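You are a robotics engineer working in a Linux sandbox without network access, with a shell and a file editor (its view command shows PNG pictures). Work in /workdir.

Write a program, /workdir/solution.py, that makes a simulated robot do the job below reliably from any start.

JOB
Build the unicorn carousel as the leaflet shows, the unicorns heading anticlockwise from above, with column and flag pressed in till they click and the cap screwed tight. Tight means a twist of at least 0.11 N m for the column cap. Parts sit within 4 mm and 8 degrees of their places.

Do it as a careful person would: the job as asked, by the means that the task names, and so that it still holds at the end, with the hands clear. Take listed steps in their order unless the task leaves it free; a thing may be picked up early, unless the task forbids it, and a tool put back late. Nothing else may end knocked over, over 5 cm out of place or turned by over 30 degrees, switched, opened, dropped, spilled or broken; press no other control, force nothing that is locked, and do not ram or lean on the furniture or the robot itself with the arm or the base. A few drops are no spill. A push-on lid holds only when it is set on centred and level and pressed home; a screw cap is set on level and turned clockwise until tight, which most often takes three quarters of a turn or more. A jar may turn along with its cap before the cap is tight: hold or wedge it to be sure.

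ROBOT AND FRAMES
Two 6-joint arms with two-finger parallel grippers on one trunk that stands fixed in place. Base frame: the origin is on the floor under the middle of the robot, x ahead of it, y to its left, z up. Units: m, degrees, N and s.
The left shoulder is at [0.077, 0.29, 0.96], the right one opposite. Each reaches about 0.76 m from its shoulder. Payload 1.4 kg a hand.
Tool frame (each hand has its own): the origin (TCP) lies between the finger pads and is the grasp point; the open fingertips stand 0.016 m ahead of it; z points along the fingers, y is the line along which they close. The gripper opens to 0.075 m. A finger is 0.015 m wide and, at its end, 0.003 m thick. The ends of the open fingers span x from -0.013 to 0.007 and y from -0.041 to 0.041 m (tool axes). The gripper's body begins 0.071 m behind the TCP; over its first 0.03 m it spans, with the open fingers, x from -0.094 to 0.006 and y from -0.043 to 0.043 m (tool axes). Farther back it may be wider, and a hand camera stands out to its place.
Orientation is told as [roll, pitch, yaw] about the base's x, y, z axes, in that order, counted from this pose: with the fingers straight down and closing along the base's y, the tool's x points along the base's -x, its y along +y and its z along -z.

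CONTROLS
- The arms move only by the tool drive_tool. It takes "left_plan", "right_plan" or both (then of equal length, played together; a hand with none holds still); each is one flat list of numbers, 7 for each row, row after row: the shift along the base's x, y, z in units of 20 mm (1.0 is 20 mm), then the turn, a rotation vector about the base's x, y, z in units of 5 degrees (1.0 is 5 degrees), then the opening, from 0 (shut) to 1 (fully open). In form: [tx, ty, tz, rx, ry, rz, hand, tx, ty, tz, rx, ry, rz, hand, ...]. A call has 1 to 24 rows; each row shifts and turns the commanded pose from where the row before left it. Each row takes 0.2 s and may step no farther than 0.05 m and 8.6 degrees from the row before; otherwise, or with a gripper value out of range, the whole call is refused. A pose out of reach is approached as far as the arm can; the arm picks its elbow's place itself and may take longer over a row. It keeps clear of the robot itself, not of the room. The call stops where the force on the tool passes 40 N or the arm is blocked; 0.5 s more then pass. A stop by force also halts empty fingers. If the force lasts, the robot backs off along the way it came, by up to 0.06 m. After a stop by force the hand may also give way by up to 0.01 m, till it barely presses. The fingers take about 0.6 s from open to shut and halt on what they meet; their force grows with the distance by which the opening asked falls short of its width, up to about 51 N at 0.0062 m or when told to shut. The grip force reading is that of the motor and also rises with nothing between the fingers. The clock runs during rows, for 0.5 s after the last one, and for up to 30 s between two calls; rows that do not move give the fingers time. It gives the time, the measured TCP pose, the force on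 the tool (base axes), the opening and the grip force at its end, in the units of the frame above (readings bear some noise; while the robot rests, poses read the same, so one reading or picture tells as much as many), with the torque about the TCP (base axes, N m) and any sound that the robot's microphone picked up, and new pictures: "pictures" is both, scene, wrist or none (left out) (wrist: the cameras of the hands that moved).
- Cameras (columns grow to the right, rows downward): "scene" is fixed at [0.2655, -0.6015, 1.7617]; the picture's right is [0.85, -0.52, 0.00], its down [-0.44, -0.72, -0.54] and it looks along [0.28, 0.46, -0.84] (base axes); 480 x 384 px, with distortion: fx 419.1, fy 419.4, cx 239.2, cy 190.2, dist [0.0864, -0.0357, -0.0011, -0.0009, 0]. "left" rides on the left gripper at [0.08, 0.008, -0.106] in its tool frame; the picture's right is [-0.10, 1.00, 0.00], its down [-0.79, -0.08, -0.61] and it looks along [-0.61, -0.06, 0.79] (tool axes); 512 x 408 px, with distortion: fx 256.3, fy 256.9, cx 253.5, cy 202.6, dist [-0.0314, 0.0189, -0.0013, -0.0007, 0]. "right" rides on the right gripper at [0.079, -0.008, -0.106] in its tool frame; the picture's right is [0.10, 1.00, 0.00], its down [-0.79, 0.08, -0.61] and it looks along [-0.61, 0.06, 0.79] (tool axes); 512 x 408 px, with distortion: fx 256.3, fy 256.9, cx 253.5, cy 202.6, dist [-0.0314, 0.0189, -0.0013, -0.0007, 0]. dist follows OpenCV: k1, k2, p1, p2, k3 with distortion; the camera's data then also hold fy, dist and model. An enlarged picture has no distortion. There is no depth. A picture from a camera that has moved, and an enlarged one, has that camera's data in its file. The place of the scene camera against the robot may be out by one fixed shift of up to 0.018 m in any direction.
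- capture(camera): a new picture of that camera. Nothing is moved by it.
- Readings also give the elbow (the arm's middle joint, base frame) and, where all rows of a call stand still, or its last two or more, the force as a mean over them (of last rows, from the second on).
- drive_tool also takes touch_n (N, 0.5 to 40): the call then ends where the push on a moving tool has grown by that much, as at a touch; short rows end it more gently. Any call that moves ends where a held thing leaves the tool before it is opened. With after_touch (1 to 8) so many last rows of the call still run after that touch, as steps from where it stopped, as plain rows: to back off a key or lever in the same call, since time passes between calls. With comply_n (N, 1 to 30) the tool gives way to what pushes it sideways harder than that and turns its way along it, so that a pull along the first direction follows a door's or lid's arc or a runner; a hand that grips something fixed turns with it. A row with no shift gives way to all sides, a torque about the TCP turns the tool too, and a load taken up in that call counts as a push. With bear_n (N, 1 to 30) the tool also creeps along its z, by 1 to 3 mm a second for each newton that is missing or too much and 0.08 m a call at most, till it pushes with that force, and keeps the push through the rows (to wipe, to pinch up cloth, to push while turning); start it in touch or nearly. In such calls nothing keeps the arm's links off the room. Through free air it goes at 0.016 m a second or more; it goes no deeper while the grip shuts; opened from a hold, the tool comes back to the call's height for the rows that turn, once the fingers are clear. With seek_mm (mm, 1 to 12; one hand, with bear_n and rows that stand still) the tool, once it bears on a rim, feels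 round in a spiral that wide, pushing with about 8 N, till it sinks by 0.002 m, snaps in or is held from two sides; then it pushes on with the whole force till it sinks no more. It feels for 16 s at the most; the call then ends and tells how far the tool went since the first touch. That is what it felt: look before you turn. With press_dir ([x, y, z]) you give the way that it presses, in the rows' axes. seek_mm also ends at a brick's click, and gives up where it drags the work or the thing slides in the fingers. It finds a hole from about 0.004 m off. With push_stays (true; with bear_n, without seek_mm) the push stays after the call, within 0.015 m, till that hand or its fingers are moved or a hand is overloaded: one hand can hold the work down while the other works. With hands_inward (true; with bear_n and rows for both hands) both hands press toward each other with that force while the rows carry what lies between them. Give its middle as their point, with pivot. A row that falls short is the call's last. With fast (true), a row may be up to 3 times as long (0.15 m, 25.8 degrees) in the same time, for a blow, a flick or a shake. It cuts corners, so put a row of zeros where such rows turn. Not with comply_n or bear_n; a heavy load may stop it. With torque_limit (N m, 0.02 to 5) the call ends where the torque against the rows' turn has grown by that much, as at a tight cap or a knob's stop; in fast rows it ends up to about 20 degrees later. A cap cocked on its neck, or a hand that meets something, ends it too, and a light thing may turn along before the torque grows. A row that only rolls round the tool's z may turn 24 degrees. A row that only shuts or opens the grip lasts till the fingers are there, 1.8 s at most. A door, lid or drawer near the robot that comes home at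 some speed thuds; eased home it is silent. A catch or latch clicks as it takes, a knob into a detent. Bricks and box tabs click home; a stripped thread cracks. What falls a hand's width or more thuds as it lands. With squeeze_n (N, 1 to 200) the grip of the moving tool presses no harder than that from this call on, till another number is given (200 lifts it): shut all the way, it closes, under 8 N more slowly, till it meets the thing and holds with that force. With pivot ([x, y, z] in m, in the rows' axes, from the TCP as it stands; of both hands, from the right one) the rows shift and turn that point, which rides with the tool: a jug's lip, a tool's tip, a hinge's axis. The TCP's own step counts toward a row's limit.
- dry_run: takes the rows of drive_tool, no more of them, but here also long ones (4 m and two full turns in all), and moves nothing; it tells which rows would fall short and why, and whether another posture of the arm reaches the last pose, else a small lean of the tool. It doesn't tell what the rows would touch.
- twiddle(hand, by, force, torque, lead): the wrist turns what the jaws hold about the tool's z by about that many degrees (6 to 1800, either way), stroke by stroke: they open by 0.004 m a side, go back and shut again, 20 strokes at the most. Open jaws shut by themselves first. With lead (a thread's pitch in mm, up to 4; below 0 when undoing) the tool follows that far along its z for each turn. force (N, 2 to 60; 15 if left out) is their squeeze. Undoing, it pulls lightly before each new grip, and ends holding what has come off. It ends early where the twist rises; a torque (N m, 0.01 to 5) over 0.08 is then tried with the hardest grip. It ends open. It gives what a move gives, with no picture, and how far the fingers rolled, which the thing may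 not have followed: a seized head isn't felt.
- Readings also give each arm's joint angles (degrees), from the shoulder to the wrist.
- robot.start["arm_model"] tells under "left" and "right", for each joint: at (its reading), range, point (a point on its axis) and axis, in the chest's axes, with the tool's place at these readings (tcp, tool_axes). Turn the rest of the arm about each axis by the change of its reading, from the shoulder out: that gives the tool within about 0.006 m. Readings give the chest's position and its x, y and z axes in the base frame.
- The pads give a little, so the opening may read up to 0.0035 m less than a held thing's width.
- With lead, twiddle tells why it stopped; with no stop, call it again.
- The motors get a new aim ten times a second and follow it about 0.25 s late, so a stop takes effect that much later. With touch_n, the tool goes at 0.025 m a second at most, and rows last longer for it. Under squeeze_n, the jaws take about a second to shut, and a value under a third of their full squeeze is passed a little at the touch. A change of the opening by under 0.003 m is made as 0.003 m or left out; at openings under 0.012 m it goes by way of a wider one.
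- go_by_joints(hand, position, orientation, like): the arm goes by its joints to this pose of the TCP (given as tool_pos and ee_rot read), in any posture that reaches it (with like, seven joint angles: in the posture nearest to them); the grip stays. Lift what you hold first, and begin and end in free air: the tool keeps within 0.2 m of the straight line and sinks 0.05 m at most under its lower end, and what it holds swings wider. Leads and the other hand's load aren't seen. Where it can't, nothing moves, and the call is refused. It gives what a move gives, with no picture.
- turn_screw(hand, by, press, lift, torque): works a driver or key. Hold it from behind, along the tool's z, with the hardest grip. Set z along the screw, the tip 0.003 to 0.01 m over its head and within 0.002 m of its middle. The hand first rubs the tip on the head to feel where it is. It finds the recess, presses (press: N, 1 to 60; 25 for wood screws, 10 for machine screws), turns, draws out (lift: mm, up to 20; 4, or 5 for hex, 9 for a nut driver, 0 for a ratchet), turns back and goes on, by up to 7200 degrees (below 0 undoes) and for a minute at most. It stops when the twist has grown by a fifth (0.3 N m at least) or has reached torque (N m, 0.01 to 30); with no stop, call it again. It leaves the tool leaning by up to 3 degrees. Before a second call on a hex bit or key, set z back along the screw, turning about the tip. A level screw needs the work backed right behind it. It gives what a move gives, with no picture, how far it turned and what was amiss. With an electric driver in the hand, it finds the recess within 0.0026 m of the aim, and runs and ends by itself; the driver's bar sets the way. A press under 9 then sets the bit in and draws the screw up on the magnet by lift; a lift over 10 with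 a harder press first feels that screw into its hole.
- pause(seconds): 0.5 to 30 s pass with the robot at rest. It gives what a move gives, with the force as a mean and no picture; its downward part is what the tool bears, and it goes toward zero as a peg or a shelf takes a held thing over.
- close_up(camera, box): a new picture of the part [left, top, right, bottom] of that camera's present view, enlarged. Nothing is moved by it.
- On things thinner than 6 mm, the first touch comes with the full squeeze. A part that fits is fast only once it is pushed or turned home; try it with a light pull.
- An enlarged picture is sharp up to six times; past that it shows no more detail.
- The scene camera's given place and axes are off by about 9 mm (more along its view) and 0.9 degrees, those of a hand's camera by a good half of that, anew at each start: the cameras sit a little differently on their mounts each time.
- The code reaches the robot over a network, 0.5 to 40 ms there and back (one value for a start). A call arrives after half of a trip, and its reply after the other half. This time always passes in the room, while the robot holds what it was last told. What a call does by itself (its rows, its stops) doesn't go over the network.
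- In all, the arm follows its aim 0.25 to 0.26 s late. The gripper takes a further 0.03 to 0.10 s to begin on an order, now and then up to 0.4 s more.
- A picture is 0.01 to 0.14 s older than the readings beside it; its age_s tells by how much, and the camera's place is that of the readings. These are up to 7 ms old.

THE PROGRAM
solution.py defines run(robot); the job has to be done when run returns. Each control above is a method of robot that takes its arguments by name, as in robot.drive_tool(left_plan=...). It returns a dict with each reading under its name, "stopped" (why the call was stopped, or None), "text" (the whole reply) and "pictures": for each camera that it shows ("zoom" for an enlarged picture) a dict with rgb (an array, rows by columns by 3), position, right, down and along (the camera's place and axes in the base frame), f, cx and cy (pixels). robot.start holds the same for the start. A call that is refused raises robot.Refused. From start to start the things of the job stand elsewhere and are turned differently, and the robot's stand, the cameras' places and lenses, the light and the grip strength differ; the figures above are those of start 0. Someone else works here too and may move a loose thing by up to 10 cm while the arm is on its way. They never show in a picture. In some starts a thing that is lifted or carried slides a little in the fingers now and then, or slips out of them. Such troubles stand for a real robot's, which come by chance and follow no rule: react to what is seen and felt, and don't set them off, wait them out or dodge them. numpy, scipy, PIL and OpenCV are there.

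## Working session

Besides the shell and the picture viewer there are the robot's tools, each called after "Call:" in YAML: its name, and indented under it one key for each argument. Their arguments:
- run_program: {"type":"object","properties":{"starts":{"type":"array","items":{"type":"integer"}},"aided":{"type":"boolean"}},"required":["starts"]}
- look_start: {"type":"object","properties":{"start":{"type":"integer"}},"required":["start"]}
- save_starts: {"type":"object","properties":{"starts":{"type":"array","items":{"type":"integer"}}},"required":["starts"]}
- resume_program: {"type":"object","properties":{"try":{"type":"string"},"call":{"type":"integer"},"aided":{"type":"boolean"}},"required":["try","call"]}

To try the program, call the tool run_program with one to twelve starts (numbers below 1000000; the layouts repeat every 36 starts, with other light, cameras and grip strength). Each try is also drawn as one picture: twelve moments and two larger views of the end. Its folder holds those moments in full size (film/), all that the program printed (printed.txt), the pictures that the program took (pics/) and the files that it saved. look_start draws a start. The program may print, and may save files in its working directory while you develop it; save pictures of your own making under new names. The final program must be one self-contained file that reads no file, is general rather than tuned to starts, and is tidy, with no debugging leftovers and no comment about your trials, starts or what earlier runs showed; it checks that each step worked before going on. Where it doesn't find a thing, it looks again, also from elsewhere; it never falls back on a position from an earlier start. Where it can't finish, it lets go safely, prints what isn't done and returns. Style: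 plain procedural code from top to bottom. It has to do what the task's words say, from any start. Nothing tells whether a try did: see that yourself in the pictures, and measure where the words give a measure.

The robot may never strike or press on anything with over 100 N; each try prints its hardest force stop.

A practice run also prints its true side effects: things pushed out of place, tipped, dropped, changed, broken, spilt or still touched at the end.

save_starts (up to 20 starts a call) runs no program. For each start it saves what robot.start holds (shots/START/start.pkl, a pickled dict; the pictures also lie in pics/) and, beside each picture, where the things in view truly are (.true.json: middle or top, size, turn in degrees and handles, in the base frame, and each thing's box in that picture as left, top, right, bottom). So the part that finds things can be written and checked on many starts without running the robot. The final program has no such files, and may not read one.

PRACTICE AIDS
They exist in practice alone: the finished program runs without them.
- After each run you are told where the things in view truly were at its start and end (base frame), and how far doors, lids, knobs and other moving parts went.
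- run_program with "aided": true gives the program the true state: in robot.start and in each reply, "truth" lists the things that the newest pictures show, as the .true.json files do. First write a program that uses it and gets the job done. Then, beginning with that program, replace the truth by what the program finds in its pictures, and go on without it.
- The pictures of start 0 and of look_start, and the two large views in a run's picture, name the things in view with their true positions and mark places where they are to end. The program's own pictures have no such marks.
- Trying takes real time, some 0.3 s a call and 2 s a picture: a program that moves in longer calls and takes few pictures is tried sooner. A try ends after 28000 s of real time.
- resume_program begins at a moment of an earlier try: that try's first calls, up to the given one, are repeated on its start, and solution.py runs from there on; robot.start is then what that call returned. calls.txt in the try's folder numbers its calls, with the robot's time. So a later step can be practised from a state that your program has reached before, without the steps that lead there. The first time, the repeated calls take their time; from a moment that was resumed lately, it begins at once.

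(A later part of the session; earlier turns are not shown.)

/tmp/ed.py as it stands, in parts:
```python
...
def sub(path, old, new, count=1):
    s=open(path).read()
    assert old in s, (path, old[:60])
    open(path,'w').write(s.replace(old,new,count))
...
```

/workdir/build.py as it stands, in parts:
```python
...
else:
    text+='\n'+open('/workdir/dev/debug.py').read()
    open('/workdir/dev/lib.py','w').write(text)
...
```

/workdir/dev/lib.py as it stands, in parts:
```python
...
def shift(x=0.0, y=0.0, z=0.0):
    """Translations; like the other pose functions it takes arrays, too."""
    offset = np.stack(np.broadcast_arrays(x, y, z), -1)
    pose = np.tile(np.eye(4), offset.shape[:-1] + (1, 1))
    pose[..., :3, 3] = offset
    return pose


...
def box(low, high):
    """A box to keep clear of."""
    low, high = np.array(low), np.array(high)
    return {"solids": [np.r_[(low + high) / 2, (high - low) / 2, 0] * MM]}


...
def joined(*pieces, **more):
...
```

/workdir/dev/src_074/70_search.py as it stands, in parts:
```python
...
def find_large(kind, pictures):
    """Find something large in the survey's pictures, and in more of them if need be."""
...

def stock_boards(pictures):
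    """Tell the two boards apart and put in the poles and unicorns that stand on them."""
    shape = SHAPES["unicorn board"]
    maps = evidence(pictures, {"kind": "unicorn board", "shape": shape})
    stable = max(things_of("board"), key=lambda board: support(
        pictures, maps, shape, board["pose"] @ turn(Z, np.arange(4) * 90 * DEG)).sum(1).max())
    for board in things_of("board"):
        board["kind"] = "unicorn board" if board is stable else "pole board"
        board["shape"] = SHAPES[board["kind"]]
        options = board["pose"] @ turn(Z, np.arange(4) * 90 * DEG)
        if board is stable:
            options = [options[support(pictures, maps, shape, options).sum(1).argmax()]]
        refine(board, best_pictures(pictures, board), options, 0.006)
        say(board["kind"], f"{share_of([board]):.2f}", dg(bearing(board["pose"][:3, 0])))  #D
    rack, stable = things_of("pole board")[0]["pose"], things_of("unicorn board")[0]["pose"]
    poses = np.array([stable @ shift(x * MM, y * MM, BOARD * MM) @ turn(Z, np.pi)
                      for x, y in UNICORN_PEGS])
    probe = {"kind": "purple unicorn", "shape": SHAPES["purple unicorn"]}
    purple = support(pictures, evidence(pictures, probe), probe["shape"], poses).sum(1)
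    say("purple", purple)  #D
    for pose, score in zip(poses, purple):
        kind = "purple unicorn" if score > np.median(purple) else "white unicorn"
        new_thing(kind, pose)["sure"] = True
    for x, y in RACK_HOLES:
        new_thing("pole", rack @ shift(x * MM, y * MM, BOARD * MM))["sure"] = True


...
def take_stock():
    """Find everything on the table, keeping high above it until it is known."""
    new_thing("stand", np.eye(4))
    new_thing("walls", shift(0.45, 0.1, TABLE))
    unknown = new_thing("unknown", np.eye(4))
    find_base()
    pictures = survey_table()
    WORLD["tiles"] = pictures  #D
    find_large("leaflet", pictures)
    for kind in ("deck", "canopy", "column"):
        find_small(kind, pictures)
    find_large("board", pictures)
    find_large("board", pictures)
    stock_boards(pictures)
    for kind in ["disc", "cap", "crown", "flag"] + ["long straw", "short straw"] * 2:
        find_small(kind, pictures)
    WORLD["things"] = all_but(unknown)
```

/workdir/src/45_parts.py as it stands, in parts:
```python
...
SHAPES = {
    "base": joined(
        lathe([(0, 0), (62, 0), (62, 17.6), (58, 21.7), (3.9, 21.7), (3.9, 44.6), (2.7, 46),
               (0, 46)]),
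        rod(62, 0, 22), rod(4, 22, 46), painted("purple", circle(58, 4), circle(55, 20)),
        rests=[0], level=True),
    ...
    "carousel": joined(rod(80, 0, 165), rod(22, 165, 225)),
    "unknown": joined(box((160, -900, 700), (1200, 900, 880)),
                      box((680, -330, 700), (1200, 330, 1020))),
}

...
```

```bash
cd /workdir; cat src/80_handling.py | sed -n 1,330p
```

```text
# ------------------------------------------------------------------------------- handling parts

ROUGH = gauge_for(1.2, 2)


def approach(arm, tool, opening, squeeze):
    """Bring the open hand to a short way from a pose among things, and give that place."""
    ready = way_out(arm, tool, opening, WORLD["things"])
    if ready is None:
        raise Trouble(f"no room for the {arm['side']} hand")
    if gaps(arm_balls(arm, posture(arm), opening), WORLD["things"]) < 0:
        draw_back(arm, WORLD["things"])
    set_jaws(arm, opening, squeeze_n=squeeze)
    travel(arm, solve_joints(arm["root"], ready))
    return ready


def draw_back(arm, obstacles):
    """Draw the open hand back till nothing is between its jaws, if need be in several steps."""
    for _ in range(6):
        away = way_out(arm, tool_now(arm), arm["opening"], obstacles)
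        if away is not None:
            return glide(arm, away)
        poses, _, free = retreats(arm, tool_now(arm), arm["opening"], obstacles)
        scores = np.minimum(free[:, 1:4].min(1), 5 * MM) + 0.5 * MM * np.arange(len(free))
        say("no way out", mm(scores))  #D
        glide(arm, poses[scores.argmax(), 3])


def grip(thing, plan):
    """Go to a part and grip it."""
    arm, tool = plan["arm"], thing["pose"] @ plan["hold"]
    park(other(arm))
    close_in(thing, plan, approach(arm, tool, plan["opening"], HOLDS[thing["kind"]][3]))
    return arm


def close_in(thing, plan, ready):
    """From a pose a short way off, check in a picture that a part is still there, and grip it."""
    arm, before = plan["arm"], thing["pose"]
    picture = snap(arm, middle_of(thing), thing["shape"]["radius"] + 0.02)
    looked([picture], arm, thing, "grip", 0)  #D
    share = refit(thing, [picture], 5 * MM, (2.5, 3))
    colours = colour_share([picture], thing)
    lay_down(thing, [picture])
    say("take", thing["kind"], arm["side"], f"share {share:.2f} colours {colours:.2f}", md(difference(thing["pose"], before)))  #D
    if share < 0.45 or share + colours < 0.82:
        thing.update(pose=before, sure=False)
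        raise Trouble(f"the {thing['kind']} is not where it was")
    tool = thing["pose"] @ plan["hold"]
    change = difference(tool, before @ plan["hold"])
    if norm(change[:3]) > 15 * MM or norm(change[3:]) > 15 * DEG:
        raise Trouble(f"the {thing['kind']} has to be taken in another way")
    ready = shift(*change[:3]) @ ready
    if abs(carry(inv(ready), tool_now(arm)[:3, 3])[1]) > 1.5 * MM:
        glide(arm, ready)
    glide(arm, tool)
    settle(arm, tool, np.zeros(3), ROUGH, 2)
    set_jaws(arm, 0)
    for least in (10.7, 10.5, 10.2, 9.8) if thing["kind"] in UNICORNS else ():
        say("  first", mm(arm["width"]), WORLD["reply"][arm["side"] + "_gripper_force"])  #D
        set_jaws(arm, 0)                                  # so light a grip takes time to settle
        if arm["width"] > least * MM:                     # squashed foam would not go on its pole
            break
        say("  squashed", mm(arm["width"]))  #D
        set_jaws(arm, plan["opening"])
        set_jaws(arm, 0)
    say("  width", mm(arm["width"]), WORLD["reply"][arm["side"] + "_gripper_force"], md(difference(tool_now(arm), tool)))  #D
    arm.update(held=thing, lost=False, grip=inv(plan["hold"]), taken=(thing["pose"], plan["hold"]))
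    check_grip(arm)


def take(thing, plan):
    """Grip a part and lift it; if it lies under the deck's rim, it is drawn out first."""
    arm, deck = grip(thing, plan), things_of("deck")[0]
    tool = thing["pose"] @ plan["hold"]
    spheres = moved_balls(thing["pose"], thing["shape"]["balls"])
    ways = (spheres[:, :3] - deck["pose"][:3, 3]) * [1, 1, 0]
    depths = (0.08 + spheres[:, 3] - norm(ways, axis=1)) * (spheres[:, 2] < deck["pose"][2, 3])
    if deck["placed"] and depths.max() > 0:
        tool = shift(*unit(ways[depths.argmax()]) * depths.max() + MM * UP) @ tool
        say("drawn out", mm(depths.max()))  #D
        glide(arm, tool)
    glide(arm, shift(z=LIFT) @ tool)
    check_grip(arm)


def holds_well(arm):
    width = HOLDS[arm["held"]["kind"]][0]
    return not arm["lost"] and 0.7 * width - 1.5 < arm["width"] / MM < width + 2


def is_squashed(arm):
    """Whether the hand presses a unicorn so flat that its hole is too narrow for a pole."""
    return arm["held"]["kind"] in UNICORNS and arm["width"] < 9.8 * MM


def check_grip(arm):
    if not holds_well(arm):
        raise Trouble(f"the hand is not holding the {arm['held']['kind']} properly")


def let_go(arm, thing):
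    """Open the hand and draw it back from a thing."""
    width = max(HOLDS[thing["kind"]][0] * MM, arm["width"])
    arm["held"], thing["squash"] = None, np.eye(4)
    openings = np.minimum(width + np.array([14, 10, 6]) * MM, JAW)
    free = gaps(moved_balls(tool_now(arm), hand_balls(openings)), all_but(thing))
    set_jaws(arm, openings[np.argmax(np.minimum(free, 2.5 * MM))])
    draw_back(arm, WORLD["things"])


def set_down(arm, target):
    """Lay the held part on the table."""
    thing, tool = arm["held"], target @ inv(arm["grip"])
    travel(arm, solve_joints(arm["root"], shift(z=LIFT) @ tool))
    check_grip(arm)
    glide(arm, shift(z=-2 * MM) @ tool, learn=False)
    thing["pose"] = target
    let_go(arm, thing)


def shove(thing):
    """Push or rake a part that cannot be gripped where it lies."""
    arm, start, end, sink = plan_shove(thing)
    park(other(arm))
    approach(arm, start, 0.0, 10)
    glide(arm, start)
    settle(arm, start, 14 * MM * UP, ROUGH, 2)
    follow(arm, line(arm, shift(z=-sink) @ start, end), 0.005, False)
    thing["pose"] = shift(*0.6 * (end - start)[:2, 3]) @ thing["pose"]
    draw_back(arm, all_but(thing))
    set_jaws(arm, 0.04)


def rearrange(thing, goal):
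    """Set a part down in one of the goal's poses; if it cannot be taken, give it a push."""
    plan = plan_transfer(thing, goal) or plan_transfer(thing, goal)
    if plan:
        take(thing, plan)
        set_down(plan["arm"], plan["target"])
    elif thing["kind"] in ("pole", *UNICORNS) and lean(thing["pose"]) < 45 * DEG:
        raise Trouble(f"the {thing['kind']} cannot be taken from its board")
    else:
        shove(thing)


def hand_over(giver, kind, goal):
    """Pass a unicorn that is held by its chest and rump to the other hand, which takes it by its
    flanks. If that fails, the first hand keeps it."""
    thing, taker = giver["held"], other(giver)
    joints, plan = plan_hand_over(giver, kind, goal)
    travel(giver, joints)
    check_grip(giver)
    ready = thing["pose"] @ plan["hold"] @ shift(z=-LIFT)
    set_jaws(taker, plan["opening"], squeeze_n=HOLDS[kind][3])
    travel(taker, solve_joints(taker["root"], ready))
    thing["kind"] = kind
    try:
        close_in(thing, plan, ready)
    except Trouble:
        thing["kind"], taker["held"] = "fallen unicorn", None
        set_jaws(taker, plan["opening"])
        glide(taker, ready)
        raise
    giver["held"], taker["taken"] = None, (plan["target"], plan["hold"])
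    set_jaws(giver, 0.068)
    glide(giver, tool_now(giver) @ shift(z=-LIFT))
    check_grip(taker)
    return plan


def stand_up(unicorn, goal):
    """Set a unicorn that lies on its side on its feet, in one of the goal's poses."""
    kind, unicorn["kind"] = unicorn["kind"], "fallen unicorn"
    try:
        giver = fetch(unicorn, anywhere(free_places(unicorn)))["arm"]
        plan = hand_over(giver, kind, goal)
        park(giver)
        set_down(plan["arm"], plan["target"])
    except Trouble:
        if holder_of(unicorn) and holds_well(holder_of(unicorn)):
            lay_aside(holder_of(unicorn))
        free_hands()
        raise
    finally:
        unicorn["kind"] = kind


def fetch(thing, goal):
    """Take a part so that it can go to its goal; if need be, lay it down better first."""
    for _ in range(5):
        plan = plan_transfer(thing, goal) or plan_transfer(thing, goal)
        if plan:
            take(thing, plan)
            return plan
        fallen = thing["kind"] in UNICORNS and lean(thing["pose"]) > 45 * DEG
        (stand_up if fallen else rearrange)(thing, stopover(thing, goal))
        locate(thing)
    raise Trouble(f"the {thing['kind']} cannot be taken")


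def carousel():
    """The base and all that has been put on it, each after its carrier."""
    return things_of("base") + WORLD["built"]


def attach(thing, job):
    yaw = bearing((inv(job["carrier"]["pose"] @ job["seat"]) @ thing["pose"])[:3, 0])
    thing.update(carrier=job["carrier"], placed=True, sure=True, lean=np.eye(4),
                 seat=job["seat"] @ turn(Z, yaw * (job["kind"] != "pole")))
    WORLD["built"].append(thing)
    ride(carousel()[:-1])


def ride(fitted=()):
    """Put the models of the carousel's parts on their seats, except those that were just fitted."""
    for thing in carousel()[1:]:
        if not any(thing is one for one in fitted):
            thing["pose"] = thing["carrier"]["pose"] @ thing["seat"] @ thing["lean"]


def spin_model(angle):
    deck = things_of("deck")[0]
    deck.update(seat=deck["seat"] @ turn(Z, angle), pose=deck["pose"] @ turn(Z, angle))
    ride([deck])


def find_poles(pictures, span):
    """Find how far the deck has spun, up to span degrees, and how each pole leans in its hole.

    A pole is taken to stand as before unless the pictures clearly say otherwise.
    """
    deck = things_of("deck")[0]
    spins = np.arange(-span, span + 1)
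    tilts = lattice(*[np.linspace(-5, 5, 17) * DEG] * 2)
    tilts = tilts[norm(tilts, axis=1) < 5.1 * DEG]
    leans = shift(z=6 * MM) @ turn(X, tilts[:, 0]) @ turn(Y, tilts[:, 1]) @ shift(z=-6 * MM)
    totals, poles = -1.5 * np.minimum(abs(spins), 3), []
    for hole in np.array(HOLES) * MM:
        foot = deck["pose"] @ shift(*hole)
        moves = shift(*(carry(deck["pose"] @ turn(Z, spins * DEG), np.r_[hole, 0]) - foot[:3, 3]).T)
        standing_in = [one for one in riders(deck, "pole") if norm(one["seat"][:2, 3] - hole) < MM]
        for picture in pictures if not standing_in else ():
            totals += rod_scores(picture, {"shape": SHAPES["hole"], "pose": foot}, moves)
        for pole in standing_in:
            options = np.r_[leans, pole["lean"][None]]
            motions = moves[:, None] @ deck["pose"] @ pole["seat"] @ options @ inv(pole["pose"])
            scores = sum(stem_scores(picture, one, motions) for picture in pictures
                         for one in [pole] + riders(pole, *STRAWS))
            change = norm(difference(options, pole["lean"])[:, 3:], axis=1) / DEG
            scores -= 1.5 * change + 8 * np.minimum(2 * change, 1)
            totals += scores.max(1)
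            poles.append((pole, options[scores.argmax(1)]))
    for pole, best in poles:
        pole["lean"] = best[totals.argmax()]
    if abs(spins[totals.argmax()]) > 1.5: say("  spin found", spins[totals.argmax()], np.round(np.sort(totals)[[-1, -2, -5, 0]]))  #D
    spin_model(spins[totals.argmax()] * DEG)


def stem_scores(picture, thing, motions):
    """How many mm of a standing pole or straw show after each motion, less those that do not.

    Where something may hide it, nothing counts against it.
    """
    (*_, half, radius), eye = thing["shape"]["solids"][0], picture["pose"][:3, 3]
    distance = norm((thing["pose"][:3, 3] - eye)[:2])
    veils = [one for one in carousel()[3:] if one is not thing and one is not thing["carrier"]
             and norm((one["pose"][:3, 3] - eye)[:2]) < distance + 0.015]
    free = np.pad(uncovered(picture, veils + picture["loads"], False), SLIDE)
    colour = np.pad(np.float32(coloured(picture, thing["shape"]["paint"][-1][0], 0.1)), SLIDE)
    ends = carry((motions @ thing["pose"]).reshape(-1, 4, 4), np.outer([0, 2 * half], UP))
    spots, scales = pixels(picture, ends) + SLIDE, picture["f"] / norm(ends - eye, axis=2)
    way = spots[:, 1] - spots[:, 0]
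    normals = unit(way) @ [[0, 1], [-1, 0]]
    parts = (np.arange(int(half / 0.0012)) + 0.5) / int(half / 0.0012)

    def along(image, side):
        first, last = (spots + side * radius * scales[..., None] * normals[:, None]).swapaxes(0, 1)
        lines = first[:, None] + parts[:, None] * (last - first)[:, None]
        return sample(image, lines.reshape(len(motions), -1, 2)).reshape(lines.shape[:2])

    edges = cv2.dilate(edge_maps(picture)[directions(normals.mean(0))], np.ones((3, 3)))
    gains = ((along(colour, -0.35) + along(colour, 0.35))
             * (0.5 + along(edges, -1) + along(edges, 1)) / 4 - 0.4)
    gains = np.where(along(free, 0), gains, gains.clip(0)).mean(1)
    return (gains * norm(way, axis=1) / scales.mean(1) / MM).reshape(motions.shape[:-2])


def rod_scores(picture, thing, motions):
    """How much of a round thing's outline, filled with its colour, shows after each motion."""
    local, _, normals = (drawn if thing["shape"]["paint"] else projected)(picture, thing)
    maps, poses = edge_maps(picture), motions @ thing["pose"]

    def indices(points):
        spots = np.round(pixels(picture, carry(poses, points))).astype(int) + SLIDE
        x, y = np.moveaxis(spots.clip(0, np.array(maps.shape[:0:-1]) - 1), -1, 0)
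        return y, x

    edges = maps[(directions(normals), *indices(local))]
    if not thing["shape"]["paint"]:
        return edges.sum(-1)
    colour = np.pad(coloured(picture, thing["shape"]["paint"][-1][0], 0.1)
                    * uncovered(picture, picture["loads"] * thing["placed"], False), SLIDE)
    return np.sum((0.25 + edges) * colour[indices(local * UP)], -1)


def riders(carrier, *kinds):
    return [one for one in WORLD["built"] if one["carrier"] is carrier and one["kind"] in kinds]


def scene_for(thing, point):
    """The middle and radius of what has to be seen while a part's mouth is at a point."""
    base = carousel()[0]["pose"]
    if thing["kind"] == "canopy":
        return carry(base, 0.11 * UP), 0.14
    if things_of("canopy")[0]["placed"]:
        return carry(base, 0.195 * UP), 0.075
    return point + 0.35 * (carry(base, 0.04 * UP) - point), 0.1


def both_views(arm, thing, point):
    return [snap(one, *scene_for(thing, point)) for one in (arm, other(arm))]


def watch(arm, thing, point, sweep):
    """Bring the other hand's camera to where it sees a point from another side than this one's.

    The canopy hides its place, so it is watched from low down, with all of the carousel.
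    """
```

```bash
cd /workdir; python3 - <<'E'
import sys; sys.path.insert(0,'/workdir/dev')
from ed import *
sub('src/45_parts.py','''    "unknown": joined(box((160, -900, 700), (1200, 900, 880)),
                      box((680, -330, 700), (1200, 330, 1020))),
''','''    "unknown": joined(UNSEEN, box((680, -330, 700), (1200, 330, 1020))),
    "unknown parts": joined(UNSEEN),
''')
sub('src/70_search.py','''    find_large("leaflet", pictures)
    for kind''','''    find_large("leaflet", pictures)
    unknown["shape"] = SHAPES["unknown parts"]
    for kind''')
sub('src/70_search.py','''    stock_boards(pictures)
    for kind''','''    stock_boards(pictures)
    unknown["pose"] = shift(z=-0.08)                      # all that is left is low
    for kind''')
E
sed -n 1,45p src/45_parts.py; cat src/99_run.py; cat dev/debug.py; ls dev/*.py | tr '\n' ' '
```

```text
HOLES = [(56, 0), (0, 56), (-56, 0), (0, -56)]
RACK_HOLES = [(-61, y) for y in (-75, -25, 25, 75)]
UNICORN_PEGS = [(-95, y) for y in (-50, 0, 50, 100)]
BOARD = 8.5
COAT = np.r_[lattice((-16, -5, 6, 17), (-3, 3), (18, 29)), [(-23, 0, 4), (22, 0, 4), (27, 0, 42)]]
HAIR = [(-26, 0, 25), (-28, 0, 18), (9, 0, 44), (12, 0, 50)]
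SLAB = plank((-140, -135, 0), (140, 135, BOARD))


def straw_shape(length, colour):
    return joined(
        lathe([(3.3, 1), (4.4, 0), (5.9, 0), (5.9, length), (4.4, length), (3.3, length - 1),
               (3.3, 1, 0)]),
        rod(6, 0, length), balls((0, 0, 6), (0, 0, length - 6), 6.5),
        painted(colour, *[circle(4, z, 4) for z in np.linspace(2, length - 2, 4)]), rests=(0, 90))


def unicorn_shape(*paints):
    blocks = [[(-21, 13.5), (21, 13.5), (21, 32), (-21, 32)],
              [(-27, 0), (-22.3, 0), (-11, 16.5), (-22.9, 20)],
              [(20.1, 0), (25.4, 0), (20.3, 21), (10.7, 16)],
              [(10.3, 31), (22.4, 31), (22.3, 44), (20.5, 50.5), (12.6, 51.3)],
              [(18.5, 41.4), (30.1, 37.4), (32.6, 40.9), (20.7, 50.6)]]
    return joined(
        prism([(-27, 0), (-22.3, 0), (-13, 13.5), (12.2, 13.5), (20.1, 0), (25.4, 0), (20.3, 21),
               (22.4, 31), (22.3, 40.1), (30.1, 37.4), (32.6, 40.9), (20.7, 50.6), (12.6, 51.3),
               (10.3, 32), (-21, 32), (-21, 21), (-22.9, 20)], 5.85, parts=["lines"]),
        *[prism(corners, 5.85, parts=["blocks"]) for corners in blocks],
        prism([(6.4, 31.8), (9.5, 32), (16.1, 51.1), (13.5, 54.3), (7.1, 45.3)], 2.5),
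        prism([(-30.8, 14.2), (-26.9, 12.6), (-21.1, 23.1), (-21.1, 31.3), (-28, 28.5)], 2.8),
        lathe([(4, 32, 0), (3.2, 32)], hides=False),
        box((-31, -6, 0), (25, 6, 32)), box((6, -6, 32), (33, 6, 60)),
        balls((-25, 0, 23), (16, 0, 23), 8), balls((-22, 0, 6), (-22, 0, 6), 7),
        balls((21, 0, 6), (21, 0, 6), 7), balls((15, 0, 40), (25, 0, 48), 9),
        *paints, rests=(0, 90, -90))


SHAPES = {
    "base": joined(
        lathe([(0, 0), (62, 0), (62, 17.6), (58, 21.7), (3.9, 21.7), (3.9, 44.6), (2.7, 46),
               (0, 46)]),
        rod(62, 0, 22), rod(4, 22, 46), painted("purple", circle(58, 4), circle(55, 20)),
        rests=[0], level=True),
    "disc": joined(
        lathe([(4.2, 1.4), (5.6, 0), (24.7, 0), (24.7, 10), (5.6, 10), (4.2, 8.6), (4.2, 1.4, 0)]),
STEPS = [("finding the parts", take_stock),
         ("making room", make_room),
         ("the bearing disc", put_on, "disc", "base"),
         ("the deck", put_on, "deck", "base"),
         ("the column", put_on, "column", "deck"),
         ("the poles", stand_poles),
         ("the straws", thread_on_poles, *STRAWS),
         ("the unicorns", thread_on_poles, *UNICORNS),
         ("the canopy", put_on, "canopy", "column"),
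         ("the cap", put_on, "cap", "column"),
         ("screwing the cap tight", tighten),
         ("checking the unicorns' headings", check_headings),
         ("the crown", put_on, "crown", "column"),
         ("the flag", put_on, "flag", "cap"),
         ("checking the headings again", check_headings)]


def leave():
    """Lay down what is still held and draw the arms back."""
    for arm in WORLD["arms"]:
        try:
            if arm["held"] and holds_well(arm):
                lay_aside(arm)
            free_hands()
            park(arm)
        except Trouble as trouble:
            print(f"The {arm['side']} arm stays where it is: {trouble}.")


def run(robot):
    arms = [new_arm("left", 1, robot.start), new_arm("right", -1, robot.start)]
    WORLD.update(robot=robot, arms=arms)
    take_readings(robot.start)
    first = resumed(robot)  #D
    for number, (_, step, *arguments) in enumerate(STEPS):
        if number < first: continue  #D
        try:
            step(*arguments)
            if _DBG.get("save"): save_world(f"s{number + 1:02d}")  #D
        except Exception as trouble:                      # whatever it is, the hands must let go
            __import__("traceback").print_exc()  #D
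            left = ", ".join(name for name, *_ in STEPS[number:])
            print(f"Stopped, because {trouble}. Not done: {left}.")
            break
    else:
        print("The carousel is built.")
    leave()
    if _DBG.get("save"): save_world("end")  #D
import pickle as _pk, time as _tm, os as _os
np.set_printoptions(precision=2,suppress=True,linewidth=170)
_DBG={'calls':0,'pics':[],'t0':_tm.time()}
def say(*a):
    with open('log.txt','a') as f: print(f"[{_DBG['calls']}|{WORLD.get('reply',{}).get('clock',0):.0f}]",*a,file=f)
def trace(arm,plan,reply):
    _DBG['calls']+=1
    if [l for l in reply['text'].splitlines() if not l.startswith(('left_','right_','chest','clock','stops so')) and 'allow a turn' not in l]: say('EVENT',arm['side'],[l for l in reply['text'].splitlines() if not l.startswith(('left_','right_','chest','clock','stops so')) and 'allow a turn' not in l])
def mm(v): return np.round(np.asarray(v)*1e3,1)
def dg(v): return np.round(np.asarray(v)/DEG,2)
def md(v): return f'{mm(v[:3])}{dg(v[3:])}'
def radial(arm,v):
    u=unit((arm['held']['pose'][:3,3]-arm['root'][:3,3])[:2]);return mm([v@u,v@[-u[1],u[0]]])
def keep(name,obj): _pk.dump(obj,open(name+'.pkl','wb'))
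def load(path): return _pk.load(open(path,'rb'))
def slim(p): return {**{k:p[k] for k in ('rgb','f','centre','hands')},'pose':p['pose'].copy(),'side':p['arm']['side'] if 'arm' in p else p['side'],'n':p.get('n',-1),'scale':p.get('scale',p['f']/.4),'loads':[dict(kind=l['kind'],pose=l['pose'].copy()) for l in p.get('loads',[])]}
def fat(p):
    p=dict(p);p['smooth']=cv2.GaussianBlur(p['rgb'].astype(np.float32),(0,0),.8);p['pose']=p['pose'].copy();p.setdefault('scale',p['f']/.4);p['loads']=[dict(l,shape=SHAPES[l['kind']]) for l in p.get('loads',[])]
    for a in WORLD['arms']:
        if a['side']==p['side']: p['arm']=a
    return p
def snapped(p,told):
    _DBG['calls']+=1;p['n']=_DBG['calls'];a=p['arm']
    p['drift']=difference(standing(told['position'],told['along'],told['right']),tool_pose(a['stand'],a['read'])@a['given mount'])
    if _DBG.get('keep'): _DBG['pics'].append(dict(slim(p),tag=_DBG.get('tag')))
def overlay(p,things,z=1.5,text=''):
    im=cv2.resize(p['rgb'],None,fx=z,fy=z,interpolation=cv2.INTER_CUBIC)
    for k,t in enumerate(things):
        for x in drawn(p,t)[1]: cv2.circle(im,tuple(np.round(((x+.5)*z-.5)*16).astype(int).tolist()),13,[(255,255,0),(0,255,0),(0,255,255),(255,0,0)][k%4],-1,cv2.LINE_AA,4)
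    im=np.ascontiguousarray(im[::-1,::-1]);cv2.putText(im,text,(4,16),0,.5,(255,255,0),1,cv2.LINE_AA)
    return im
def fitted(pictures,ts,cues):
    _DBG['cues']=cues
    if _DBG.get('draw'):
        _os.makedirs('fit',exist_ok=True)
        for i,p in enumerate(pictures):
            cv2.imwrite(f"fit/{p.get('n',0):04d}.jpg",overlay(p,ts,1,f"{p.get('n')} "+' '.join(f"{t['kind'][:3]}{t['match'][i]*100:.0f}" for t in ts))[:,:,::-1])
def grid(ims,cols=3,scale=1,out='/tmp/a.png'):
    ims=[cv2.resize(np.ascontiguousarray(i),None,fx=scale,fy=scale,interpolation=cv2.INTER_CUBIC if scale>1 else cv2.INTER_AREA) for i in ims]
    h=max(i.shape[0] for i in ims);w=max(i.shape[1] for i in ims);M=np.zeros(((len(ims)+cols-1)//cols*h,cols*w,3),np.uint8)
    for k,i in enumerate(ims): M[k//cols*h:k//cols*h+i.shape[0],k%cols*w:k%cols*w+i.shape[1]]=i
    cv2.imwrite(out,M[:,:,::-1])
def begin(robot):
    WORLD['robot']=robot;WORLD['arms']=[new_arm('left',1,robot.start),new_arm('right',-1,robot.start)];take_readings(robot.start)
def save_world(name):
    shapes=bare();keep(name,dict(arms=WORLD['arms'],things=WORLD['things'],extra={k:v for k,v in WORLD.items() if k not in ('robot','arms','things','reply','tiles','calibration')}));say('saved',name)
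    for t,s in zip(WORLD['things'],shapes): t['shape']=s
def load_world(path,robot=None):
    D=load(path);WORLD.update(D['extra']);WORLD['arms']=D['arms'];WORLD['things']=D['things']
    if things_of('room'):
        things_of('room')[0]['kind']='stand';new_thing('walls',shift(*things_of('base')[0]['pose'][:2,3],TABLE))
    for t in D['things']: t['shape']=SHAPES[t['kind']];t.setdefault('lean',np.eye(4));t.setdefault('squash',np.eye(4))
    things_of('base')[0].setdefault('home',shift(*things_of('base')[0]['pose'][:2,3],TABLE))
    if 'middle' not in D['extra']: WORLD['middle']=things_of('base')[0]['pose'][:2,3];WORLD['clicked']=any(t['placed'] for t in things_of('column'))
    for a in D['arms']: a.setdefault('lost',False)
    if robot: WORLD['robot']=robot;take_readings(robot.start)
    return D
def bare():
    shapes=[t.pop('shape') for t in WORLD['things']]
    return shapes
def looked(pictures,arm,thing,spread,span):
    if not _DBG.get('looks'): return
    _os.makedirs('looks',exist_ok=True);shapes=bare()
    P=[dict(slim(p),rgb=cv2.imencode('.jpg',p['rgb'],[cv2.IMWRITE_JPEG_QUALITY,97])[1]) for p in pictures]
    keep(f"looks/{_DBG['calls']:04d}",dict(arms=WORLD['arms'],things=WORLD['things'],extra=dict(built=WORLD.get('built',[])),args=(P,arm,thing,spread,span)))
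    for t,s in zip(WORLD['things'],shapes): t['shape']=s
def load_look(path):
    P,arm,thing,spread,span=load_world(path)['args']
    return [fat(dict(p,rgb=cv2.imdecode(p['rgb'],1))) for p in P],arm,thing,spread,span
def tell(tag,arm=None,names=('roof flag','column cap','striped column','carousel deck','carousel base')):
    T=WORLD['robot'].capture(camera='scene');_DBG['calls']+=1;L=T.get('truth')
    if L is None: return
    L=L['things'] if isinstance(L,dict) else L
    d={t['name']:t for t in L}
    say(tag,*[f"{n[-4:]} {np.round(np.array(d[n]['centre'])*1000).astype(int)} {d[n]['yaw']} t{d[n].get('tilt')}" for n in names if n in d])
def resumed(robot):
    if 'from' not in _DBG: return 0
    load_world('/workdir/runs/'+_DBG['from'][0]+'.pkl',robot);_DBG.get('fix',lambda:0)()
    return _DBG['from'][1]
_DBG['looks']=1;_DBG['save']=1;_DBG['draw']=0

_new_arm=new_arm
def new_arm(side,sign,start):
    if 'from' not in _DBG: return _new_arm(side,sign,start)
    return dict([a for a in load('/workdir/runs/'+_DBG['from'][0]+'.pkl')['arms'] if a['side']==side][0],held=None)
dev/b1.py dev/b2.py dev/c1.py dev/c2.py dev/c3.py dev/c4.py dev/cal1.py dev/cal2.py dev/cal3.py dev/cal4.py dev/crop.py dev/debug.py dev/ed.py dev/ends.py dev/f1.py dev/f2.py dev/f3.py dev/f4.py dev/fake.py dev/fit.py dev/fits.py dev/h1.py dev/h2.py dev/ih.py dev/kin.py dev/l1.py dev/lib.py dev/m1.py dev/meas.py dev/n1.py dev/n2.py dev/n3.py dev/o1.py dev/o2.py dev/o20.py dev/o21.py dev/o22.py dev/o23.py dev/o24.py dev/o3.py dev/o4.py dev/o5.py dev/o6.py dev/o7.py dev/o8.py dev/o9.py dev/old_join.py dev/p1.py dev/p2.py dev/p3.py dev/pfit.py dev/plot.py dev/rect.py dev/show.py dev/stages.py dev/sv.py dev/t39.py dev/t54.py dev/t55.py dev/t60.py dev/t61.py dev/t62.py dev/t63.py dev/t64.py dev/t_body.py dev/t_cal.py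 dev/t_common.py dev/t_leaf.py dev/t_parts.py dev/t_survey.py dev/t_x.py dev/t_y.py dev/test.py dev/u1.py dev/u2.py dev/u3.py dev/u4.py dev/u5.py dev/unused.py dev/v1.py 
```

```bash
cd /workdir; cat src/90_steps.py
```

```text
# ------------------------------------------------------------------------------------ the steps

def job_for(kind, carrier, hole=(0, 0), yaw=0.0):
    return {"kind": kind, "carrier": carrier,
            "seat": shift(*np.r_[hole, FITS[kind].seated] * MM) @ turn(Z, yaw)}


def offer(kind):
    """A loose part of this kind and, for each arm, grasps of it with their costs.

    Grasps that it takes a stopover to get are among them, at a price.
    """
    loose = [thing for thing in things_of(kind) if not thing["placed"]]
    thing = min(loose, key=lambda thing: norm(middle_of(thing) - middle_of(carousel()[0])))
    holds, costs = [rows[:400] for rows in fitting_grasps(kind)]
    takes = [ways_to_take(arm, thing) for arm in WORLD["arms"]]
    return thing, [(arm, np.r_[own, holds], np.r_[own_costs, costs + 6])
                   for arm, (own, _, own_costs) in zip(WORLD["arms"], takes)]


def choose(jobs):
    """The job that is best done next, the part for it and the spin that the deck needs first."""
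    if "pole" not in (jobs[0]["kind"], jobs[0]["carrier"]["kind"]):
        return jobs[0], things_of(jobs[0]["kind"])[0], 0
    offers = {kind: offer(kind) for kind in sorted({job["kind"] for job in jobs})}
    best = (np.inf, 0, jobs[0])
    for spin in sorted(np.arange(-170, 181, 17.0) * DEG, key=abs):
        price = 1.5 * (spin != 0) + abs(spin) / (150 * DEG)
        if price + 1 > best[0]:
            break
        spin_model(spin)
        for job in jobs:
            thing, ways = offers[job["kind"]]
            for arm, holds, costs in ways:
                found = ways_to_put(arm, job["kind"], holds, costs, goal_for(job), all_but(thing))
                for *_, cost in found[2:3]:               # a rare way might not be found again
                    best = min(best, (cost + price, spin, job), key=lambda option: option[0])
        spin_model(-spin)
    say("choose", best[2]["kind"], f"{best[0]:.1f}", dg(best[1]))  #D
    return best[2], offers[best[2]["kind"]][0], best[1]


def put(job, thing):
    """Take a part, unless a hand has it already, set it on its carrier and let it go."""
    arm = holder_of(thing) or fetch(thing, goal_for(job))["arm"]
    thing["on its way"] = True
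    bring(arm, job)
    say(arm["side"], dg(posture(arm)))  #D
    has_poles = any(pole["placed"] for pole in things_of("pole"))
    look(arm, mouth_of(thing), (3, 3), 21 if has_poles else 45)
    if is_missing(job["carrier"]):
        raise Trouble(f"the pole for the {job['kind']} is not to be seen")
    if job["kind"] == "canopy":
        aim(arm, job)
    else:
        engage(arm, job)
        (thread if job["carrier"]["kind"] == "pole" else seat)(arm, job)
    let_go(arm, thing)
    return arm


def is_missing(carrier):
    """Whether this is a pole that the last pictures should have shown, but did not."""
    return carrier["kind"] == "pole" and sum(carrier["points"]) > 50 and share_of([carrier]) < 0.35


def holder_of(thing):
    return next((arm for arm in WORLD["arms"] if arm["held"] is thing), None)


def find_on_carrier(job, thing, pictures):
    """Look for a part that was let go at its seat, then higher up; tells whether it is there."""
    way, scores = FITS[job["kind"]], []
    looked(pictures, pictures[0]["arm"], thing, "on", job)  #D
    poses = [target_for(job, thing, height) for height in np.arange(way.seated, way.clear + 2, 2)]
    for thing["pose"] in poses:
        scores.append(colour_share(pictures, thing))
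    for thing["pose"] in (poses[0], poses[np.argmax(scores)], poses[-1]):
        study(pictures, thing, (2, 4), 9)
        share, colours = share_of([thing]), colour_share(pictures, thing)
        say("ON", f"share {share:.2f} colours {colours:.2f} of {max(scores):.2f}", md(difference(thing["pose"], poses[0])))  #D
        if share > 0.4 and colours > max(0.2, 0.6 * max(scores)) and share + colours > 0.85:
            thing["sure"] = True
            return True
    return find_tipped(job, thing, pictures)


def find_tipped(job, thing, pictures):
    """Look for a part that hangs askew on its carrier's top; tells whether it is there."""
    way = FITS[job["kind"]]
    thing["pose"] = target_for(job, thing, way.meets - 3)
    for tilt in (10, 10, 5, 3):
        guesses = tipped(thing["pose"], way.mouth * MM * UP, tilt, 12)
        share = refine(thing, pictures, guesses, 4 * MM, (3, 5))
    colours, offset = colour_share(pictures, thing), offset_of(job, thing, way.meets)
    say("TIPPED", f"share {share:.2f} colours {colours:.2f}", offset, dg(lean(thing["pose"])))  #D
    thing["sure"] = share > 0.55 and colours > 0.4 and norm(offset / [1, 1, 2]) < 9
    return thing["sure"]


def is_home(job, thing):
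    """Whether a part that was found on its carrier sits as it should."""
    offset = offset_of(job, thing, FITS[job["kind"]].seated)
    spin = difference(thing["pose"], target_for(job, thing, FITS[job["kind"]].seated))[5]
    return (norm(offset[:2]) < 3.5 and abs(offset[2]) < 2.8 and abs(spin) < 5.5 * DEG
            and (job["kind"] not in CLICKING or WORLD["clicked"]))


def correct(job, thing):
    """Grip a part that is stuck on its carrier, or sits askew, and help it home."""
    way, height = FITS[job["kind"]], height_of(job, thing)
    plan = plan_transfer(thing, {"poses": target_for(job, thing, min(height, way.released))[None],
                                 "costs": np.zeros(1), "rise": 0.01})
    if plan is None:
        raise Trouble(f"the {job['kind']} is stuck out of reach")
    arm = grip(thing, plan)
    watch(arm, thing, mouth_of(thing), [])
    askew = lean(thing["pose"], job["carrier"]["pose"][:3, 2]) > 6 * DEG
    anew = height > way.meets - (12 if askew else 2)
    if anew:
        glide(arm, shift(z=max(way.meets + 5 - height, 5) * MM) @ tool_now(arm))
        look(arm, mouth_of(thing), (3, 3), 9)
        (aim if job["kind"] == "canopy" else engage)(arm, job)
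    if way.forces:
        seat(arm, job)
    elif job["kind"] != "canopy" or not anew:
        lower(arm, job, max(way.seated + 1, min(height - 10, way.released)))
    let_go(arm, thing)
    return arm


def view_carousel(thing=None):
    """Pictures from two sides of the carousel, which may have been moved, taken by a free hand.

    A thing that may be sitting on it is taken to hide what is behind, if its colours show.
    """
    base, centre = carousel()[0], carry(carousel()[0]["pose"], 0.08 * UP)
    arm = min(WORLD["arms"], key=lambda arm: bool(arm["held"]) + norm(arm["stand"][:3, 3] - centre))
    park(other(arm))
    points = (carry(thing["pose"], thing["shape"]["corners"][::3]) if thing
              else centre + circle(0.06, 0, 8))
    postures = viewpoints(arm, centre, 0.13, (0.3, 0.48), (20, 50))
    pictures = [snap(arm, centre, 0.15)
                for _ in tour(arm, postures, points, all_but(thing), 2, 0.42)]
    if thing:
        thing["sure"] = colour_share(pictures, thing) > 0.5
    try:
        study(pictures, None, None, 45)
    except Trouble:
        home = base["home"]
        base["home"] = carousel_move(pictures) @ home
        try:
            study(pictures, None, None, 45)
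        except Trouble:
            base["pose"] = base["home"] = home
            ride()
            raise
    return pictures


def carousel_move(pictures):
    """The shift over the table that lays the carousel's widest part best on its colours."""
    mark = [one for one in carousel() if one["kind"] in ("base", "deck", "canopy")][-1]
    moves = shift(*lattice(*[np.arange(-0.12, 0.121, 0.004)] * 2).T)
    for one in carousel():
        one["sure"] = False
    scores = support(pictures, evidence(pictures, mark), mark["shape"], moves @ mark["pose"]).sum(1)
    for one in carousel():
        one["sure"] = True
    say("carousel moved", mm(moves[scores.argmax()][:3, 3]))  #D
    return moves[scores.argmax()]


def would_stay(job, thing):
    """Whether a held part is far enough on its carrier to be let go."""
    return is_engaged(job, thing) and (job["kind"] != "pole" or height_of(job, thing) < 8)


def free_hands(job=None):
    """After a mishap, draw both hands back. A part that is still held well is lifted clear.

    One that is already on its carrier is let go instead: it might jam and lift that, too.
    """
    for arm in sorted(WORLD["arms"], key=lambda arm: -tool_now(arm)[2, 3]):
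        thing = arm["held"]
        if thing and holds_well(arm) and job and not would_stay(job, thing):
            near_by = norm(offset_of(job, thing, FITS[job["kind"]].seated)[:2]) < 25
            rise = (FITS[job["kind"]].clear + 14 - height_of(job, thing)) * MM if near_by else 0
            glide(arm, shift(z=max(rise, 0.01)) @ tool_now(arm))
        elif thing:
            let_go(arm, thing)
        elif room(arm, posture(arm)[None])[0] < 0.02:
            set_jaws(arm, max(arm["opening"], arm["width"] + 0.012))
            draw_back(arm, WORLD["things"])


def lay_aside(arm):
    """Set the held part down in a free place, or else where it was taken from."""
    thing, (source, hold) = arm["held"], arm["taken"]
    place = way_on(arm, anywhere(free_places(thing)))
    if place is None:
        arm["grip"], place = inv(hold), shift(z=3 * MM) @ source
    park(other(arm))
    set_down(arm, place)
    thing["on its way"] = False


def replace_pole(pole):
    """Put back a pole that has come out of its hole, and the straw that was on it."""
    parts = [pole] + riders(pole, *STRAWS)
    WORLD["built"] = [one for one in WORLD["built"] if not any(one is part for part in parts)]
    for part in parts:
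        part.update({"placed": False, "sure": False, "on its way": False, "lean": np.eye(4),
                     "pose": shift(*middle_of(part)[:2], TABLE)})
    for part in parts:
        locate(part)
        install([{key: part[key] for key in ("kind", "carrier", "seat")}])


def recover(job, thing, regrip):
    """Find out where things are after a mishap; tells whether the part is on its carrier."""
    free_hands(job)
    if holder_of(thing) and (regrip or is_squashed(holder_of(thing))):
        lay_aside(holder_of(thing))
    last, released = thing["pose"], thing.get("on its way") and not holder_of(thing)
    if released:
        thing.update(pose=target_for(job, thing, FITS[job["kind"]].seated), sure=False)
    pictures = view_carousel(thing if released else None)
    fallen = is_missing(job["carrier"]) and colour_share(pictures, job["carrier"]) < 0.3
    if released:
        if not fallen and find_on_carrier(job, thing, pictures):
            return True
        thing["pose"] = shift(z=TABLE + 0.02 - carry(last, thing["shape"]["middle"])[2]) @ last
    if holder_of(thing) and fallen:
        lay_aside(holder_of(thing))
    if not holder_of(thing):
        locate(thing)
        thing["on its way"] = False
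    if fallen:
        say("POLE LOST")  #D
        replace_pole(job["carrier"])
    return False


def install(jobs):
    """Put on a part for each of these jobs and check it; after a mishap, try again."""
    while jobs:
        job, thing, spin = choose(jobs)
        way = FITS[job["kind"]]
        say("PUT", job["kind"], f"real {_tm.time() - _DBG['t0']:.0f}", "MB", __import__("resource").getrusage(0).ru_maxrss // 1024)  #D
        on_carrier, mishap = False, None
        WORLD["clicked"] &= job["kind"] not in CLICKING
        for attempt in range(9):
            try:
                if mishap:
                    on_carrier, mishap = recover(job, thing, attempt % 3 != 1), None
                    if on_carrier and is_home(job, thing):
                        break
                    spin = 0 if on_carrier or holder_of(thing) else choose([job])[2]
                if spin:
                    spin_deck(spin)
                arm = (correct if on_carrier else put)(job, thing)
                thing["pose"] = target_for(job, thing, way.seated)
                pictures = both_views(arm, thing, middle_of(thing))
                if find_on_carrier(job, thing, pictures) and is_home(job, thing):
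                    break
                raise Trouble(f"the {job['kind']} is not in its place")
            except Trouble as trouble:
                mishap = trouble
                report(trouble)
        else:
            raise mishap
        attach(thing, job)
        jobs = [one for one in jobs if one is not job]
        if _DBG.get("save"): save_world(f"w{len(WORLD['built']):02d}")  #D


def make_room():
    """Move the parts that could not be taken beside the finished carousel farther off."""
    base = carousel()[0]["pose"]
    for thing in things_of(*STRAWS, "canopy", "cap", "crown", "flag"):
        finished = new_thing("carousel", base)
        cost = min(ways_to_take(arm, thing)[2].min(initial=np.inf) for arm in WORLD["arms"])
        WORLD["things"] = all_but(finished)
        say("room", thing["kind"], f"{cost:.1f}")  #D
        if cost > 4.5 and norm(middle_of(thing) - base[:3, 3]) < 0.25:
            places = free_places(thing)
            places = places[norm(places[:, :2, 3] - base[:2, 3], axis=1) > 0.24]
            try:
                plan = fetch(thing, anywhere(places))
                set_down(plan["arm"], plan["target"])
            except Trouble as trouble:
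                report(trouble)
                free_hands()
            locate(thing)


def tighten():
    for attempt in range(4):
        try:
            if attempt:
                free_hands()
                view_carousel()
            return screw_cap(attempt)
        except Trouble as trouble:
            mishap = trouble
            report(trouble)
    raise mishap


def stand_poles():
    deck = things_of("deck")[0]
    install([job_for("pole", deck, hole, 90 * DEG * (k + 1)) for k, hole in enumerate(HOLES)])


def thread_on_poles(*kinds):
    """One part on each pole, the kinds by turns, so that like ones stand opposite."""
    poles = sorted(things_of("pole"), key=lambda pole: bearing(pole["seat"][:3, 3]))
    install([job_for(kinds[k % 2], pole) for k, pole in enumerate(poles)])


def put_on(kind, carrier):
    install([job_for(kind, things_of(carrier)[0])])
```

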